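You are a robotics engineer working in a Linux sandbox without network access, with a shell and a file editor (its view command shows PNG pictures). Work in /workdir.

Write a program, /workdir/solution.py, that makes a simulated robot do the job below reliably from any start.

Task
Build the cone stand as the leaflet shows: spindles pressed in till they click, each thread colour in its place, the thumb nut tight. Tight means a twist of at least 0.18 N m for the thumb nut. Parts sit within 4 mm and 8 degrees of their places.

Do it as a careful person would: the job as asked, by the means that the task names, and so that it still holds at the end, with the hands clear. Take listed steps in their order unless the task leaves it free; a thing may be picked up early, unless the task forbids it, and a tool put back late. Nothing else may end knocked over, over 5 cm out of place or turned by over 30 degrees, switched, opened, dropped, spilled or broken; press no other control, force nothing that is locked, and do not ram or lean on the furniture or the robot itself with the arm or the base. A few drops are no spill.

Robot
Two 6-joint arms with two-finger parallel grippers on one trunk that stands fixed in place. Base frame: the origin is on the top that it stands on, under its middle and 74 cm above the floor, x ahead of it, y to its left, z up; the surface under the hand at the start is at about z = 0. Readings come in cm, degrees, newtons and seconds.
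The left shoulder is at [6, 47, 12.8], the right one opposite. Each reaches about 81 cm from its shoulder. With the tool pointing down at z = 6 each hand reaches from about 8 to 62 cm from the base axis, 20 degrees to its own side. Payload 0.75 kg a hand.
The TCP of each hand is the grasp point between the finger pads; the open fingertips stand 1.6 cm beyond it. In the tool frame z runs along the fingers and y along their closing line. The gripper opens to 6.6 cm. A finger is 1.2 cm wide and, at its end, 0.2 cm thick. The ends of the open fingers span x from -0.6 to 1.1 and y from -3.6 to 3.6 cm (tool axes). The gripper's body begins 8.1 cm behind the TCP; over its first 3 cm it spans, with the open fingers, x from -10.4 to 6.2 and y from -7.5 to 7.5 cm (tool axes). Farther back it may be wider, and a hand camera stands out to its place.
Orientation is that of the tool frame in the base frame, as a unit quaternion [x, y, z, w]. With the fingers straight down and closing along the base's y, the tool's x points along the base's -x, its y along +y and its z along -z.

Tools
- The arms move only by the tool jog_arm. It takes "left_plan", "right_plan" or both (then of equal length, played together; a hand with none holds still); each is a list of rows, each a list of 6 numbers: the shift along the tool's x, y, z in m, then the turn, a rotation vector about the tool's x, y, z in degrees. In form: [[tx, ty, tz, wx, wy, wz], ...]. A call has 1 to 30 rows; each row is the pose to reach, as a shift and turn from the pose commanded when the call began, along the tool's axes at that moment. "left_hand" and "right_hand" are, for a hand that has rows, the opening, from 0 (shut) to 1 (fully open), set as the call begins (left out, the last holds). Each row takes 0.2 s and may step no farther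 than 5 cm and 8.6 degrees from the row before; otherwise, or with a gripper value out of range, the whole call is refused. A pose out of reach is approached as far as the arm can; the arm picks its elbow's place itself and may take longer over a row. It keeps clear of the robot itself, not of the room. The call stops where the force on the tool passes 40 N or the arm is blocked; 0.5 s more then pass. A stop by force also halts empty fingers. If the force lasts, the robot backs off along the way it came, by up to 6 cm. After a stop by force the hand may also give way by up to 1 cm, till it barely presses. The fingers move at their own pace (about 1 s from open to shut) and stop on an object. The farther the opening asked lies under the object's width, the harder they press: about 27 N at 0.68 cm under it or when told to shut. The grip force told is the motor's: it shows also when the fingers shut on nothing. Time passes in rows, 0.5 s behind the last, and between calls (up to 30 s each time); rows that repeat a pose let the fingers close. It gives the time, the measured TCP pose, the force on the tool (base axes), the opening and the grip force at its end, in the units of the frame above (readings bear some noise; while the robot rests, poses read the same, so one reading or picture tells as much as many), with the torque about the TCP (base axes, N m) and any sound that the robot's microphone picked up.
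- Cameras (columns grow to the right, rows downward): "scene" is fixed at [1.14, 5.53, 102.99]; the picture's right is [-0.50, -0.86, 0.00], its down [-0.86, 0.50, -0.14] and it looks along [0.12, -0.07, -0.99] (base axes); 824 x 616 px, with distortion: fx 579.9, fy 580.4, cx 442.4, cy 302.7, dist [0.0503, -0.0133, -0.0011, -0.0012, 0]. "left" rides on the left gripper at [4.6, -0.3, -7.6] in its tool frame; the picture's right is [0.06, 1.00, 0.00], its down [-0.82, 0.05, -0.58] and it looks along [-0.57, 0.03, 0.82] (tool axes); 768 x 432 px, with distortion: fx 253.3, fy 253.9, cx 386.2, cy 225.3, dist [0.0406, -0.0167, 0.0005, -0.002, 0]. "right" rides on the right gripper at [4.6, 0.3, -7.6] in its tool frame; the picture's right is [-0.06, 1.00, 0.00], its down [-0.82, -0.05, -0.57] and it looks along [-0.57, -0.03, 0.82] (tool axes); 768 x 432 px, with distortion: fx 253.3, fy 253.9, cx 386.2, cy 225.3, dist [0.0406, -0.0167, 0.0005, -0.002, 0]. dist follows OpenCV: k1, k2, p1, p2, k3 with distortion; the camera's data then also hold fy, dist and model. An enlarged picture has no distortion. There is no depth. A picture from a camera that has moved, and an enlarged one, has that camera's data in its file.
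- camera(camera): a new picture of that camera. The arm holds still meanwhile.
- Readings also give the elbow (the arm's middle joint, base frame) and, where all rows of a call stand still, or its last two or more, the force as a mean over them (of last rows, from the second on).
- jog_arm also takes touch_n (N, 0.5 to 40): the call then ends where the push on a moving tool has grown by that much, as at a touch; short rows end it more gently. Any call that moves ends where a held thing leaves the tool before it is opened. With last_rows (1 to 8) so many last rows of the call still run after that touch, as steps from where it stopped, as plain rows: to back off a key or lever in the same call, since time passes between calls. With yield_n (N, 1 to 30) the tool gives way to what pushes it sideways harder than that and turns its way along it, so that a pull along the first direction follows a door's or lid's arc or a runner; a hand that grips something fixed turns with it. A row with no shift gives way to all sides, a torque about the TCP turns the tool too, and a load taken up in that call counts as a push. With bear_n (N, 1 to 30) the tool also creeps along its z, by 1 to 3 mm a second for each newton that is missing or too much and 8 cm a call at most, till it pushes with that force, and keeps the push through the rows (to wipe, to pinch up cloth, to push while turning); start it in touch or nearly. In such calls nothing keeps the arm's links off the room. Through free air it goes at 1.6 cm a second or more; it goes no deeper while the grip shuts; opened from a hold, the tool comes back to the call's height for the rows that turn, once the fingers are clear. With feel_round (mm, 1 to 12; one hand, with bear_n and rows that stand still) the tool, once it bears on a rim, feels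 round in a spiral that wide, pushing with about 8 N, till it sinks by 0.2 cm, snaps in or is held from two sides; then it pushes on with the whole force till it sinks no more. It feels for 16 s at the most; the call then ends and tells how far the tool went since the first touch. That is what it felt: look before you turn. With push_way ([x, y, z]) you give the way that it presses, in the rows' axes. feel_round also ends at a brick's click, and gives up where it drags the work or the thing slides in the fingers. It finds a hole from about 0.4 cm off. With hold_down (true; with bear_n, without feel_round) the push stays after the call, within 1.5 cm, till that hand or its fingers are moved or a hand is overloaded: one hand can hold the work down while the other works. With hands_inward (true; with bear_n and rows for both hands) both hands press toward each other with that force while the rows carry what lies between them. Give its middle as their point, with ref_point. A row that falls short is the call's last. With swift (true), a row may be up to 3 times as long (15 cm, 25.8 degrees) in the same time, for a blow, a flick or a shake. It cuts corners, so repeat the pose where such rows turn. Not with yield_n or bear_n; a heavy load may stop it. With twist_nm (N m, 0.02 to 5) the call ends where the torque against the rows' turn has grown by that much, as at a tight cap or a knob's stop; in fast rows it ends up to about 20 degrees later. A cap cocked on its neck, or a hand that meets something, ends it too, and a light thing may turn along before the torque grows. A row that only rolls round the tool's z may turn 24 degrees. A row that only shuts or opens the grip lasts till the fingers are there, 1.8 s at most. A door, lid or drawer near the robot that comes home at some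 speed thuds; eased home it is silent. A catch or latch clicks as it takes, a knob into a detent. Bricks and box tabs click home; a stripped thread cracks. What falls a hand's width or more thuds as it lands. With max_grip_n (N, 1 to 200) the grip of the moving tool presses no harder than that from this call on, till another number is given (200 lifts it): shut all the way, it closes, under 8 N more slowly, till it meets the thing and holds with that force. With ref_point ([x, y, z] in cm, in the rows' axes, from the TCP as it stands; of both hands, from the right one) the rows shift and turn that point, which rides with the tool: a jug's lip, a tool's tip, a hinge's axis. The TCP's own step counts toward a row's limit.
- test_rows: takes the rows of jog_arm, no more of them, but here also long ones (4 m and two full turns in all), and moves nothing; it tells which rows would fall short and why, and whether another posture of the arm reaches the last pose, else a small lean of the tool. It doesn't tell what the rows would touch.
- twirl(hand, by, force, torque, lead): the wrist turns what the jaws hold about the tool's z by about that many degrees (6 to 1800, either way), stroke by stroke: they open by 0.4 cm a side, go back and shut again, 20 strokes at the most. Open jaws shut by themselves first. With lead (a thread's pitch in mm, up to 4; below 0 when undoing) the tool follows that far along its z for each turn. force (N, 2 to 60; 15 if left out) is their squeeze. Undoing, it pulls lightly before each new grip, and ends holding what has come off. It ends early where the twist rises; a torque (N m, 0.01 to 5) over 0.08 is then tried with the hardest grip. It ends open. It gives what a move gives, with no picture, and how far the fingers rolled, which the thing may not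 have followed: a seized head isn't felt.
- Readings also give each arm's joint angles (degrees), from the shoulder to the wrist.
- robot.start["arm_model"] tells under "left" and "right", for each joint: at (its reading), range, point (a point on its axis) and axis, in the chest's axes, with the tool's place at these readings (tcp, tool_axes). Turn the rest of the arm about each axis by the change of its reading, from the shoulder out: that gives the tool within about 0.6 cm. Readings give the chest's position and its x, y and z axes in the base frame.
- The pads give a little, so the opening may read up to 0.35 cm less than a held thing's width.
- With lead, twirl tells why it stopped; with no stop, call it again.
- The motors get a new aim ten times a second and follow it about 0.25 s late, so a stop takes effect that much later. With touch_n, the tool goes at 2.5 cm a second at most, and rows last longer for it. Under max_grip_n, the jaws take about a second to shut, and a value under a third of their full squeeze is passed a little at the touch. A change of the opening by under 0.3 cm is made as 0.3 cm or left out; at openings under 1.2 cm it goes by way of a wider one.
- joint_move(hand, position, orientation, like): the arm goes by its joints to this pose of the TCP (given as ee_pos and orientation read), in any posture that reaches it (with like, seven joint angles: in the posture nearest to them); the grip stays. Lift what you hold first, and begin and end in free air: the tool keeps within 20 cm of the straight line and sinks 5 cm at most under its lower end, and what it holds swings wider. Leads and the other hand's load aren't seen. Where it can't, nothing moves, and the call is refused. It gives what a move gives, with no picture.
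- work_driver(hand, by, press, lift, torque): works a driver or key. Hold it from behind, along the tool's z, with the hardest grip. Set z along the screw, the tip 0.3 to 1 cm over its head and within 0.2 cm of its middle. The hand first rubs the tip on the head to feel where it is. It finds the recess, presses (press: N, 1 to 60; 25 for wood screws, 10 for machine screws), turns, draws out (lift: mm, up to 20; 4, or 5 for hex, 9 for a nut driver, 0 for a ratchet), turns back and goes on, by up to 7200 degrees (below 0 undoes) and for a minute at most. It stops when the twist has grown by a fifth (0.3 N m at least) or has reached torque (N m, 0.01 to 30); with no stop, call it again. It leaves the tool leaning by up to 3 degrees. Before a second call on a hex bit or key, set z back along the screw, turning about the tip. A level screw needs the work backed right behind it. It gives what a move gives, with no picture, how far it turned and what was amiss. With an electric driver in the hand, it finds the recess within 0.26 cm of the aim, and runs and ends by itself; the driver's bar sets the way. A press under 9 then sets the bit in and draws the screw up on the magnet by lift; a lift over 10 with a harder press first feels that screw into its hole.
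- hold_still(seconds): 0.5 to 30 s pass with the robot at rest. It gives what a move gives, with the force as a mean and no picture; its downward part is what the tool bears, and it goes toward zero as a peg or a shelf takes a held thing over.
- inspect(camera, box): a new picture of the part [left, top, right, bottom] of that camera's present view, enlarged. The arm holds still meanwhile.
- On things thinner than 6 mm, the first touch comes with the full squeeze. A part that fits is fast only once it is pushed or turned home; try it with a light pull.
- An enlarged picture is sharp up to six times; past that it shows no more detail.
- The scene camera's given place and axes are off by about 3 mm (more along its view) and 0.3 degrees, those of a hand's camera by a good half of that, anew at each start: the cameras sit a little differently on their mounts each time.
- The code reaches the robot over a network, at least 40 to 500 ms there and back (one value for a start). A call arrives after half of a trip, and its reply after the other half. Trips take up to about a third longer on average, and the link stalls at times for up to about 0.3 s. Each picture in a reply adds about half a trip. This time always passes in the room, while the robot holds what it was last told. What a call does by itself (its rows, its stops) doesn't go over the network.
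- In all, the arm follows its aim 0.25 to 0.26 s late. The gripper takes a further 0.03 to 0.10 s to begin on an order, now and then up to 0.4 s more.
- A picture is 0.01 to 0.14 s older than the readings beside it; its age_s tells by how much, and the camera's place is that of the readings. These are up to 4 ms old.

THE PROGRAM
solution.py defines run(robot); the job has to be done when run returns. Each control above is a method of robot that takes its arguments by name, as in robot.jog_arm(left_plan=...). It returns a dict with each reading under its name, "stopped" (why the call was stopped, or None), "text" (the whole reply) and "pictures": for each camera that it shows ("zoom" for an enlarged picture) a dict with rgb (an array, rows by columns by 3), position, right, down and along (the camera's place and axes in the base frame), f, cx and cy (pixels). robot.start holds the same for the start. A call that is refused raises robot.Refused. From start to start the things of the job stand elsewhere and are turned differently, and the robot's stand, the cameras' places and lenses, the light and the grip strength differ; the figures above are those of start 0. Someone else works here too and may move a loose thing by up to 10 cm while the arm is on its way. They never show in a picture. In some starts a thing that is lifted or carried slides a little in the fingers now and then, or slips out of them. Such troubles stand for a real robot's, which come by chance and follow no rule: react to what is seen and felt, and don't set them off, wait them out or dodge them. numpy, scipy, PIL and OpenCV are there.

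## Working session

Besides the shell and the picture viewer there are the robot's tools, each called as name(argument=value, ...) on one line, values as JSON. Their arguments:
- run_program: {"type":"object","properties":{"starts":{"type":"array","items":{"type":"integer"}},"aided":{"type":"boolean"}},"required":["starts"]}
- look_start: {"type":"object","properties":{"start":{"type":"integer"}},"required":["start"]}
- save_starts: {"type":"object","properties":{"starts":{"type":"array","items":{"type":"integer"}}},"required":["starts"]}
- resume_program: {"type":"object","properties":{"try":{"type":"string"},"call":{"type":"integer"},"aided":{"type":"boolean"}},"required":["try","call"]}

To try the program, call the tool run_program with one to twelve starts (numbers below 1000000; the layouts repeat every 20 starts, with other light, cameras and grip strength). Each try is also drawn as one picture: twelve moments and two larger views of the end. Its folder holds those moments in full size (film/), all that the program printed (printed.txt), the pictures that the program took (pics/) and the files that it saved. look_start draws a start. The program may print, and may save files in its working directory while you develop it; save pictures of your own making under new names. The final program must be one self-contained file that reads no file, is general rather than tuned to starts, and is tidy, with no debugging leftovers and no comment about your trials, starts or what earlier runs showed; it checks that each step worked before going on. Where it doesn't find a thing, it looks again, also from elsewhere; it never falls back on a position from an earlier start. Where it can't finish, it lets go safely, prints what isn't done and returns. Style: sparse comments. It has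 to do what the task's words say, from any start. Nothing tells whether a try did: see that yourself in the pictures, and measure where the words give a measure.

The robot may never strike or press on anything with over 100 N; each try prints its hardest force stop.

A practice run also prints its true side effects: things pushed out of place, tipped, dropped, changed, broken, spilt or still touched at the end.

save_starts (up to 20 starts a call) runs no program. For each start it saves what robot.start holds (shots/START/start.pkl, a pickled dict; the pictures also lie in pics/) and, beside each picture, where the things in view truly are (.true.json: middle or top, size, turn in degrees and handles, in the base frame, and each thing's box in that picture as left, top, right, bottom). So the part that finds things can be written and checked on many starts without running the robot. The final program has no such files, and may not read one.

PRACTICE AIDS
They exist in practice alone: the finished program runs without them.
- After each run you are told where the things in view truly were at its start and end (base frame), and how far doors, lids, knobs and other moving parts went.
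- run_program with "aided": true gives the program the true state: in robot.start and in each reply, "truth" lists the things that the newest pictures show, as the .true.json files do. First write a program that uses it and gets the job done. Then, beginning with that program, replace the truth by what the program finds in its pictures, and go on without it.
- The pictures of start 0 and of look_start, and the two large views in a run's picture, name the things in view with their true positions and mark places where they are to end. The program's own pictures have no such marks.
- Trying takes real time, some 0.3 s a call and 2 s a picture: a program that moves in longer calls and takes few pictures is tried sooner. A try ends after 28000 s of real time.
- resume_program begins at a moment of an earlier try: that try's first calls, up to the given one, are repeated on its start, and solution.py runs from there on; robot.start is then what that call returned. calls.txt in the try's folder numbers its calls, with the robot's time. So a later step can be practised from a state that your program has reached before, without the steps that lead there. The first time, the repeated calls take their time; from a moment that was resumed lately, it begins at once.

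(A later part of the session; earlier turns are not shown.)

View /workdir/view/m3.png

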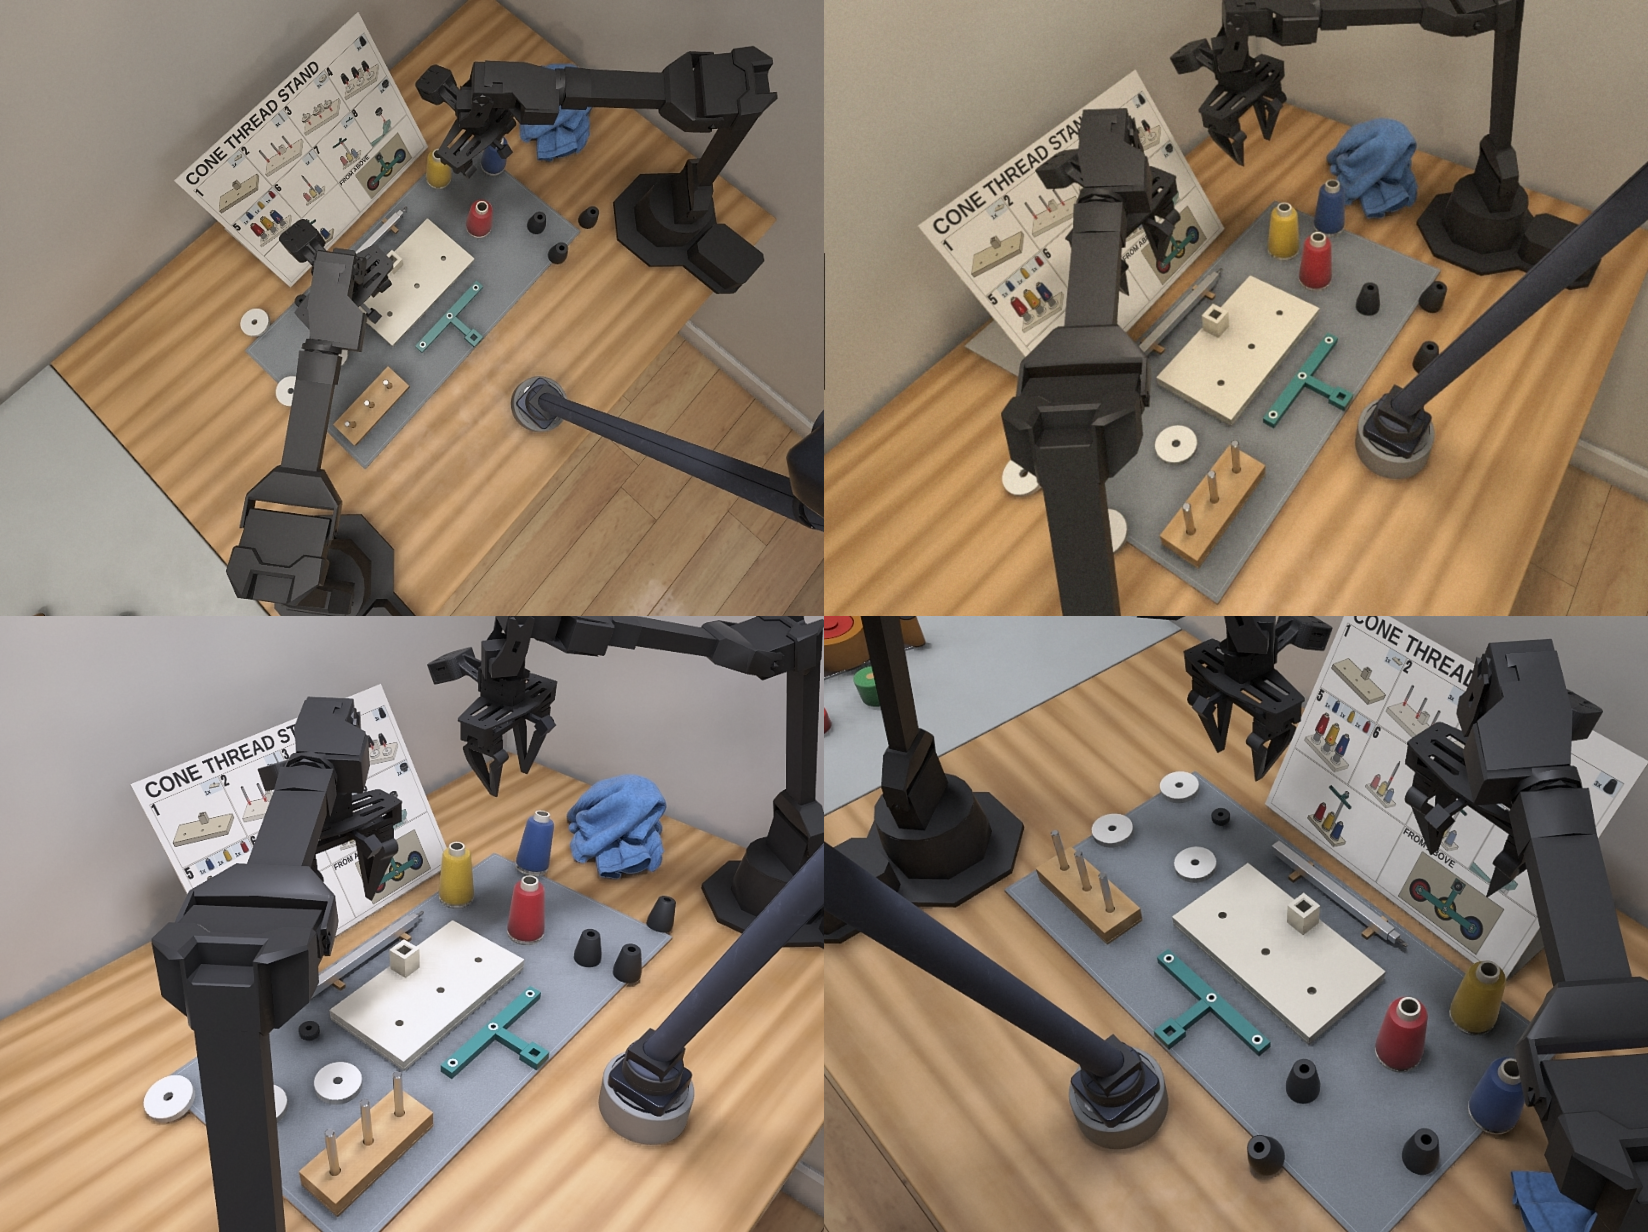

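View /workdir/view/m4.png

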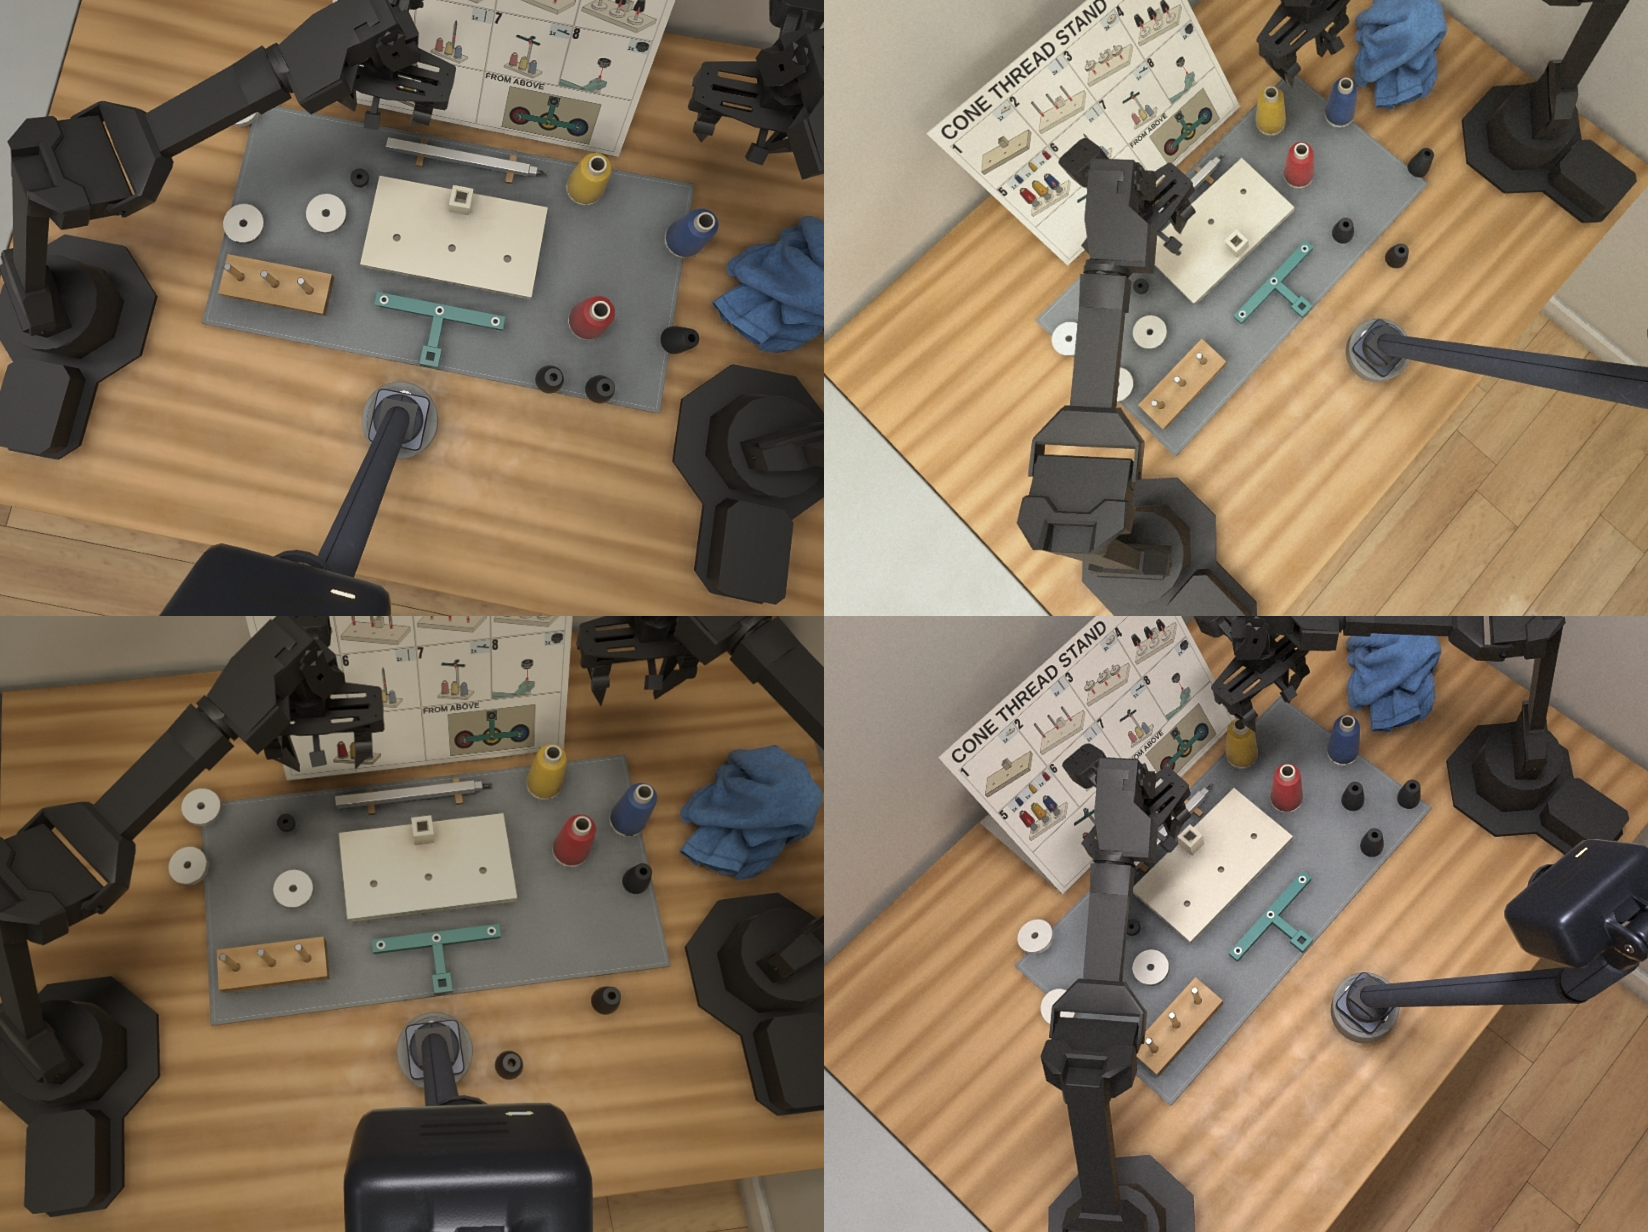

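```bash
cd /workdir; cat > solution.py <<'EOF'
import numpy as np, cv2
from scipy.spatial.transform import Rotation as Rot

def proj(p, P):
    d = np.asarray(P, float) - p['position']
    x, y, z = d @ p['right'], d @ p['down'], d @ p['along']
    x, y = x / z, y / z
    k1, k2, p1, p2, k3 = p.get('dist', np.zeros(5))
    r2 = x*x + y*y
    s = 1 + k1*r2 + k2*r2*r2
    return np.array([p['cx'] + p['f']*(x*s + 2*p1*x*y + p2*(r2+2*x*x)), p['cy'] + p.get('fy', p['f'])*(y*s + p1*(r2+2*y*y) + 2*p2*x*y)])

def run(robot):
    s = robot.start
    print(s.keys())
    print(s.get('truth'))
    r = robot.joint_move(hand='left', position=[30, 45, 28], orientation=[0, 1, 0, 0])
    print(r['text'])
    r = robot.joint_move(hand='right', position=[30, -50, 28], orientation=[0, 1, 0, 0])
    print(r['text'])
    r = robot.camera(camera='scene')
    print(r['text'], r.keys())
    p = r['pictures']['scene']
    def zoom(P, w):
        u, v = proj(p, P)
        box = [max(0,int(u - w)), max(0,int(v - w*0.75)), min(823,int(u + w)), min(615,int(v + w*0.75))]
        r = robot.inspect(camera='scene', box=box)
        z = r['pictures']['zoom']
        print(box, {a: (b if a != 'rgb' else b.shape) for a, b in z.items()})
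    zoom([49, -2, 13], 190)
    zoom([53, 8, 18], 80)
    zoom([53, -12, 18], 80)
    zoom([45, 8, 7], 80)
    zoom([45, -12, 7], 80)
    zoom([26, -2, 3], 110)
    zoom([14.7, 20.5, 5], 80)
    zoom([12, -2, 1], 80)
    zoom([37.7, -2, 2], 90)
    zoom([30, 18, 2], 70)
    zoom([28, -25, 5], 90)
    zoom([14, -20, 3], 70)
EOF
```

```text
(no output)
```

run_program(starts=[13], aided=true)

```text
start 13: the program ran to its end; ended at 8 s after 15 calls; force stops 0; side effects: none; picture: runs/002_start13/film.png
truly, at the start (base frame, cm): cone stand base middle [26.2, -2.2, 3.3], turned -90.0 degrees; foam pad middle [24.1, 30.6, 1.0], turned 7.0 degrees; cone holder middle [1.8, -14.9, 2.3], turned -2.0 degrees; thread cone middle [24.2, -20.7, 5.4], turned -90.0 degrees; foam pad middle [24.2, 16.3, 1.1], turned -90.0 degrees; cone holder middle [14.2, -20.1, 2.9], turned 92.0 degrees; thread cone middle [32.3, -23.8, 5.4], turned -107.0 degrees; foam pad middle [38.1, 30.2, 1.0], turned 100.0 degrees; cone holder middle [5.9, -26.4, 2.6], turned 162.0 degrees; thread cone middle [28.7, -33.2, 5.4], turned -171.0 degrees; square mast middle [37.7, -1.7, 2.0], turned 39.0 degrees; thread guide bar middle [12.2, -2.2, 1.2], turned 90.0 degrees; steel spindle middle [14.7, 25.3, 5.4], turned 90.0 degrees; steel spindle middle [14.7, 20.5, 5.4], turned 90.0 degrees; steel spindle middle [14.7, 15.7, 5.4], turned 90.0 degrees; thumb nut middle [31.7, 19.4, 1.4], turned 24.0 degrees
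truly, at the end (base frame, cm): cone stand base middle [26.2, -2.2, 3.3], turned -90.0 degrees; foam pad middle [24.1, 30.6, 1.0], turned 7.0 degrees; cone holder middle [1.8, -14.9, 2.3], turned -2.0 degrees; thread cone middle [24.2, -20.7, 5.4], turned -90.0 degrees; foam pad middle [24.2, 16.3, 1.1], turned -90.0 degrees; cone holder middle [14.2, -20.1, 2.9], turned 92.0 degrees; thread cone middle [32.3, -23.8, 5.4], turned -107.0 degrees; foam pad middle [38.1, 30.2, 1.0], turned 100.0 degrees; cone holder middle [5.9, -26.4, 2.6], turned 162.0 degrees; thread cone middle [28.7, -33.2, 5.4], turned -171.0 degrees; square mast middle [37.7, -1.7, 2.0], turned 39.0 degrees; thread guide bar middle [12.2, -2.2, 1.2], turned 90.0 degrees; steel spindle middle [14.7, 25.3, 5.4], turned 90.0 degrees; steel spindle middle [14.7, 20.5, 5.4], turned 90.0 degrees; steel spindle middle [14.7, 15.7, 5.4], turned 90.0 degrees; thumb nut middle [31.7, 19.4, 1.4], turned 24.0 degrees
1, 351, 371] {'position': array([-12.22,  49.86,  84.18]), 'right': array([-0.8361, -0.5486,  0.    ]), 'down': array([-0.4113,  0.6269, -0.6616]), 'along': array([ 0.3629, -0.5532, -0.7498]), 'f': 3565.2, 'cx': 1285.0, 'cy': 263.9, 'age_s': 0.096, 'rgb': (613, 824, 3)}
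[276, 173, 436, 293] {'position': array([-12.22,  49.86,  84.18]), 'right': array([-0.8361, -0.5486,  0.    ]), 'down': array([-0.4113,  0.6269, -0.6616]), 'along': array([ 0.3629, -0.5532, -0.7498]), 'f': 3565.2, 'cx': 853.0, 'cy': 662.2, 'age_s': 0.064, 'rgb': (613, 824, 3)}
[308, 257, 528, 422] {'position': array([-12.22,  49.86,  84.18]), 'right': array([-0.8361, -0.5486,  0.    ]), 'down': array([-0.4113,  0.6269, -0.6616]), 'along': array([ 0.3629, -0.5532, -0.7498]), 'f': 2590.3, 'cx': 502.1, 'cy': 169.8, 'age_s': 0.088, 'rgb': (613, 824, 3)}
[309, 430, 469, 550] {'position': array([-12.22,  49.86,  84.18]), 'right': array([-0.8361, -0.5486,  0.    ]), 'down': array([-0.4113,  0.6269, -0.6616]), 'along': array([ 0.3629, -0.5532, -0.7498]), 'f': 3582.8, 'cx': 685.6, 'cy': -653.2, 'age_s': 0.113, 'rgb': (613, 824, 3)}
[419, 330, 579, 450] {'position': array([-12.22,  49.86,  84.18]), 'right': array([-0.8361, -0.5486,  0.    ]), 'down': array([-0.4113,  0.6269, -0.6616]), 'along': array([ 0.3629, -0.5532, -0.7498]), 'f': 3565.2, 'cx': 122.3, 'cy': -139.6, 'age_s': 0.081, 'rgb': (613, 824, 3)}
[267, 243, 447, 378] {'position': array([-12.22,  49.86,  84.18]), 'right': array([-0.8361, -0.5486,  0.    ]), 'down': array([-0.4113,  0.6269, -0.6616]), 'along': array([ 0.3629, -0.5532, -0.7498]), 'f': 3165.1, 'cx': 798.7, 'cy': 271.0, 'age_s': 0.095, 'rgb': (613, 824, 3)}
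[240, 376, 380, 481] {'position': array([-12.22,  49.86,  84.18]), 'right': array([-0.8361, -0.5486,  0.    ]), 'down': array([-0.4113,  0.6269, -0.6616]), 'along': array([ 0.3629, -0.5532, -0.7498]), 'f': 4077.8, 'cx': 1183.7, 'cy': -427.6, 'age_s': 0.109, 'rgb': (613, 824, 3)}
[397, 168, 577, 303] {'position': array([-12.22,  49.86,  84.18]), 'right': array([-0.8361, -0.5486,  0.    ]), 'down': array([-0.4113,  0.6269, -0.6616]), 'along': array([ 0.3629, -0.5532, -0.7498]), 'f': 3171.0, 'cx': 208.9, 'cy': 611.6, 'age_s': 0.067, 'rgb': (613, 824, 3)}
[477, 244, 617, 349] {'position': array([-12.22,  49.86,  84.18]), 'right': array([-0.8361, -0.5486,  0.    ]), 'down': array([-0.4113,  0.6269, -0.6616]), 'along': array([ 0.3629, -0.5532, -0.7498]), 'f': 4071.2, 'cx': -199.1, 'cy': 342.7, 'age_s': 0.102, 'rgb': (613, 824, 3)}
```

```bash
cd /workdir; ls runs/002_start13 runs/002_start13/*/; head -c 5000 runs/002_start13/printed.txt; cat runs/002_start13/calls.txt
```

```text
runs/002_start13:
calls.txt
film
film.png
pics
printed.txt
solution.py

runs/002_start13/film/:
00_0s.png
01_0s.png
02_0s.png
03_4s.png
04_4s.png
05_4s.png
06_4s.png
07_4s.png
08_4s.png
09_8s.png
10_8s.png
11_8s.png

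runs/002_start13/pics/:
000_left.json
000_left.png
000_right.json
000_right.png
000_scene.json
000_scene.png
003_scene.json
003_scene.png
004_zoom.json
004_zoom.png
005_zoom.json
005_zoom.png
006_zoom.json
006_zoom.png
007_zoom.json
007_zoom.png
008_zoom.json
008_zoom.png
009_zoom.json
009_zoom.png
010_zoom.json
010_zoom.png
011_zoom.json
011_zoom.png
012_zoom.json
012_zoom.png
013_zoom.json
013_zoom.png
014_zoom.json
014_zoom.png
015_zoom.json
015_zoom.png
dict_keys(['stopped', 'text', 'time', 'left_ee_pos', 'left_orientation', 'left_contact_force', 'left_ft_torque', 'left_finger_gap', 'left_grasp_force', 'left_joint angles', 'left_elbow', 'right_ee_pos', 'right_orientation', 'right_contact_force', 'right_ft_torque', 'right_finger_gap', 'right_grasp_force', 'right_joint angles', 'right_elbow', 'chest position', 'chest axes', 'truth', 'pictures', 'arm_model'])
[{'name': 'cone stand base', 'centre': [26.2, -2.2, 3.3], 'size': [24.0, 13.0, 5.4], 'yaw': -90.0, 'tilt': 0, 'foot_top_z': [0.6, 6.0]}, {'name': 'foam pad', 'centre': [24.1, 30.6, 1.0], 'size': [5.6, 5.3, 1.0], 'yaw': 7.0, 'tilt': 10, 'foot_top_z': [0.0, 2.0]}, {'name': 'cone holder', 'centre': [1.8, -14.9, 2.3], 'size': [3.8, 3.8, 4.5], 'yaw': -2.0, 'tilt': 0, 'foot_top_z': [0.0, 4.5]}, {'name': 'thread cone', 'centre': [24.2, -20.7, 5.4], 'size': [5.4, 5.4, 9.6], 'yaw': -90.0, 'tilt': 0, 'foot_top_z': [0.6, 10.2]}, {'name': 'foam pad', 'centre': [24.2, 16.3, 1.1], 'size': [5.6, 5.3, 1.0], 'yaw': -90.0, 'tilt': 0, 'foot_top_z': [0.6, 1.6]}, {'name': 'cone holder', 'centre': [14.2, -20.1, 2.9], 'size': [3.8, 3.8, 4.5], 'yaw': 92.0, 'tilt': 0, 'foot_top_z': [0.6, 5.1]}, {'name': 'thread cone', 'centre': [32.3, -23.8, 5.4], 'size': [5.4, 5.4, 9.6], 'yaw': -107.0, 'tilt': 0, 'foot_top_z': [0.6, 10.2]}, {'name': 'foam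 pad', 'centre': [38.1, 30.2, 1.0], 'size': [5.6, 5.3, 1.0], 'yaw': 100.0, 'tilt': 11, 'foot_top_z': [-0.1, 2.2]}, {'name': 'cone holder', 'centre': [5.9, -26.4, 2.6], 'size': [3.8, 3.8, 4.5], 'yaw': 162.0, 'tilt': 10, 'foot_top_z': [-0.1, 5.2]}, {'name': 'thread cone', 'centre': [28.7, -33.2, 5.4], 'size': [5.4, 5.4, 9.6], 'yaw': -171.0, 'tilt': 0, 'foot_top_z': [0.6, 10.2]}, {'name': 'square mast', 'centre': [37.7, -1.7, 2.0], 'size': [1.4, 1.4, 23.1], 'yaw': 39.0, 'tilt': 90, 'foot_top_z': [1.3, 2.7]}, {'name': 'thread guide bar', 'centre': [12.2, -2.2, 1.2], 'size': [18.0, 8.6, 1.2], 'yaw': 90.0, 'tilt': 0, 'foot_top_z': [0.6, 1.8]}, {'name': 'steel spindle', 'centre': [14.7, 25.3, 5.4], 'size': [1.0, 1.0, 8.5], 'yaw': 90.0, 'tilt': 0, 'foot_top_z': [1.1, 9.6]}, {'name': 'steel spindle', 'centre': [14.7, 20.5, 5.4], 'size': [1.0, 1.0, 8.5], 'yaw': 90.0, 'tilt': 0, 'foot_top_z': [1.1, 9.6]}, {'name': 'steel spindle', 'centre': [14.7, 15.7, 5.4], 'size': [1.0, 1.0, 8.5], 'yaw': 90.0, 'tilt': 0, 'foot_top_z': [1.1, 9.6]}, {'name': 'thumb nut', 'centre': [31.7, 19.4, 1.4], 'size': [2.6, 2.6, 1.5], 'yaw': 24.0, 'tilt': 0, 'foot_top_z': [0.6, 2.1]}]
time: 1.9
left_ee_pos: [30.18, 44.83, 27.63]
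left_orientation: [0.0, 1.0, 0.003, -0.007]
left_contact_force: [2.7, -0.9, 2.6]
left_ft_torque: [-0.01, 0.05, 0.06]
left_finger_gap: 6.6
left_grasp_force: 0.1
left_joint angles: [5.3, -20.8, 0.0, 101.8, -0.2, 99.8, 5.2]
left_elbow: [1.0, 47.49, 43.0]
right_ee_pos: [36.34, -20.4, 22.15]
right_orientation: [-0.003, 1.0, -0.005, -0.006]
right_contact_force: [2.0, 1.6, 1.4]
right_ft_torque: [-0.01, 0.03, 0.0]
right_finger_gap: 6.6
right_grasp_force: 0.0
right_joint angles: [41.2, 9.2, 0.0, 79.5, 0.1, 92.2, 40.8]
right_elbow: [14.0, -40.0, 41.5]
chest position: [-0.0, -0.01, 12.81]
chest axes: [[1.0, 0.0001, 0.0], [-0.0001, 1.0, 0.0], [0.0, 0.0, 1.0]]
time: 3.7
left_ee_pos: [30.15, 44.84, 27.58]
left_orientation: [0.001, 1.0, 0.003, -0.008]
left_contact_force: [2.7, -1.0, 2.3]
left_ft_torque: [-0.02, 0.07, 0.06]
left_finger_gap: 6.6
left_grasp_force: 0.2
left_joint angles: [5.3, -20.8, 0.0, 102.0, -0.2, 99.8, 5.1]
left_elbow: [0.9, 47.5, 43.0]
right_ee_pos: [30.35, -49.87, 27.62]
right_orientation: [0.0, 1.0, 0.001, -0.007]
right_contact_force: [4.0, 0.5, 2.4]
right_ft_torque: [0.01, -0.03, -0.05]
right_finger_gap: 6.6
right_grasp_force: 0.1
right_joint angles: [-6.7, -20.4, 0.0, 101.6, 0.0, 99.6, -6.8]
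right_elbow: [1.21, -46.41, 43.02]
chest position: [-0.0, -0.01, 12.81]
chest axes: [[1.0, -0.0001, 0.0], [0.0001, 1.0, 0.0], [0.0, 0.0, 1.0]]
taken dict_keys(['stopped', 'text', 'taken', 'truth', 'pictures'])
[100, 89, 480, 374] {'position': array([-12.22,  49.86,  84.18]), 'right': array([-0.8361, -0.5486,  0.    ]), 'down': array([-0.4113,  0.6269, -0.6616]), 'along': array([ 0.3629, -0.5532, -0.7498]), 'f': 1505.2, 'cx': 736.8, 'cy': 459.1, 'age_s': 0.099, 'rgb': (613, 824, 3)}
[133, 175, 293, 295] {'position': array([-12.22,  49.86,  84.18]), 'right': array([-0.8361, -0.5486,  0.    ]), 'down': array([-0.4113,  0.6269, -0.6616]), 'along': array([ 0.3629, -0.5532, -0.7498]), 'f': 3572.7, 'cx': 1579.2, 'cy': 651.5, 'age_s': 0.067, 'rgb': (613, 824, 3)}
[228, 100, 388, 220] {'position': array([-12.22,  49.86,  84.18]), 'right': array([-0.8361, -0.5486,  0.    ]), 'down': array([-0.4113,  0.6269, -0.6616]), 'along': array([ 0.3629, -0.5532, -0.7498]), 'f': 3575.2, 'cx': 1097.8, 'cy': 1034.6, 'age_s': 0.082, 'rgb': (613, 824, 3)}
[191, 251, 351, 371] {'position': array([-12.22,  49.86,  84.18]), 'right': array([-0.8361, -0.5486,  0.    ]), 'down': array([-0.4113,  0.6269, -0.6616]), 'along': array([ 0.3629, -0.51 1.9 s joint_move
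2 3.7 s joint_move
3 3.9 s camera
4 4.2 s inspect
5 4.5 s inspect
6 4.8 s inspect
7 5.0 s inspect
8 5.3 s inspect
9 5.6 s inspect
10 5.9 s inspect
11 6.2 s inspect
12 6.5 s inspect
13 6.8 s inspect
14 7.1 s inspect
15 7.4 s inspect
```

View /workdir/runs/002_start13/film.png

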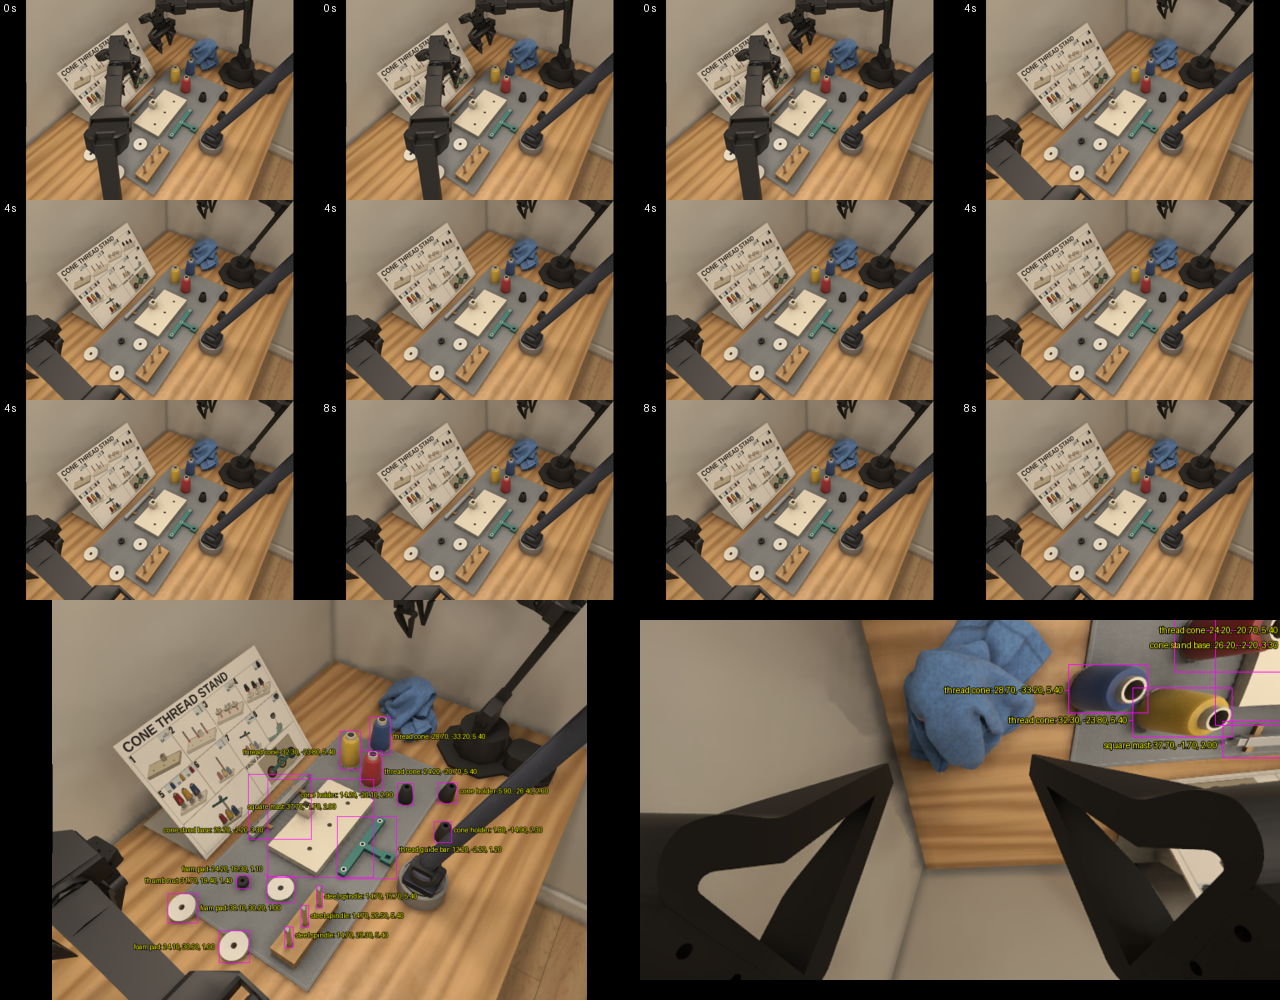

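```bash
cd /workdir; cat > mont.py <<'EOF'
import sys,cv2,numpy as np
# usage: mont.py out cols width files...
out,cols,w=sys.argv[1],int(sys.argv[2]),int(sys.argv[3])
ims=[]
for f in sys.argv[4:]:
    i=cv2.imread(f)
    if i is None: continue
    i=cv2.resize(i,(w,int(i.shape[0]*w/i.shape[1])),interpolation=cv2.INTER_AREA)
    cv2.putText(i,'/'.join(f.split('/')[-3:]).replace('/pics/',' ').replace('/film/',' ').replace('.png',''),(3,14),0,0.45,(0,0,255),1)
    ims.append(i)
h=max(i.shape[0] for i in ims)
ims=[np.pad(i,((0,h-i.shape[0]),(0,0),(0,0))) for i in ims]
while len(ims)%cols: ims.append(np.zeros_like(ims[0]))
cv2.imwrite(out,np.vstack([np.hstack(ims[k:k+cols]) for k in range(0,len(ims),cols)]))
EOF
P=runs/002_start13/pics; python3 mont.py view/a.png 2 824 $P/005_zoom.png $P/006_zoom.png $P/007_zoom.png $P/008_zoom.png;  python3 mont.py view/b.png 2 824 $P/009_zoom.png $P/010_zoom.png $P/011_zoom.png $P/012_zoom.png; python3 mont.py view/c.png 2 824 $P/013_zoom.png $P/014_zoom.png $P/015_zoom.png $P/004_zoom.png
```

```text
(no output)
```

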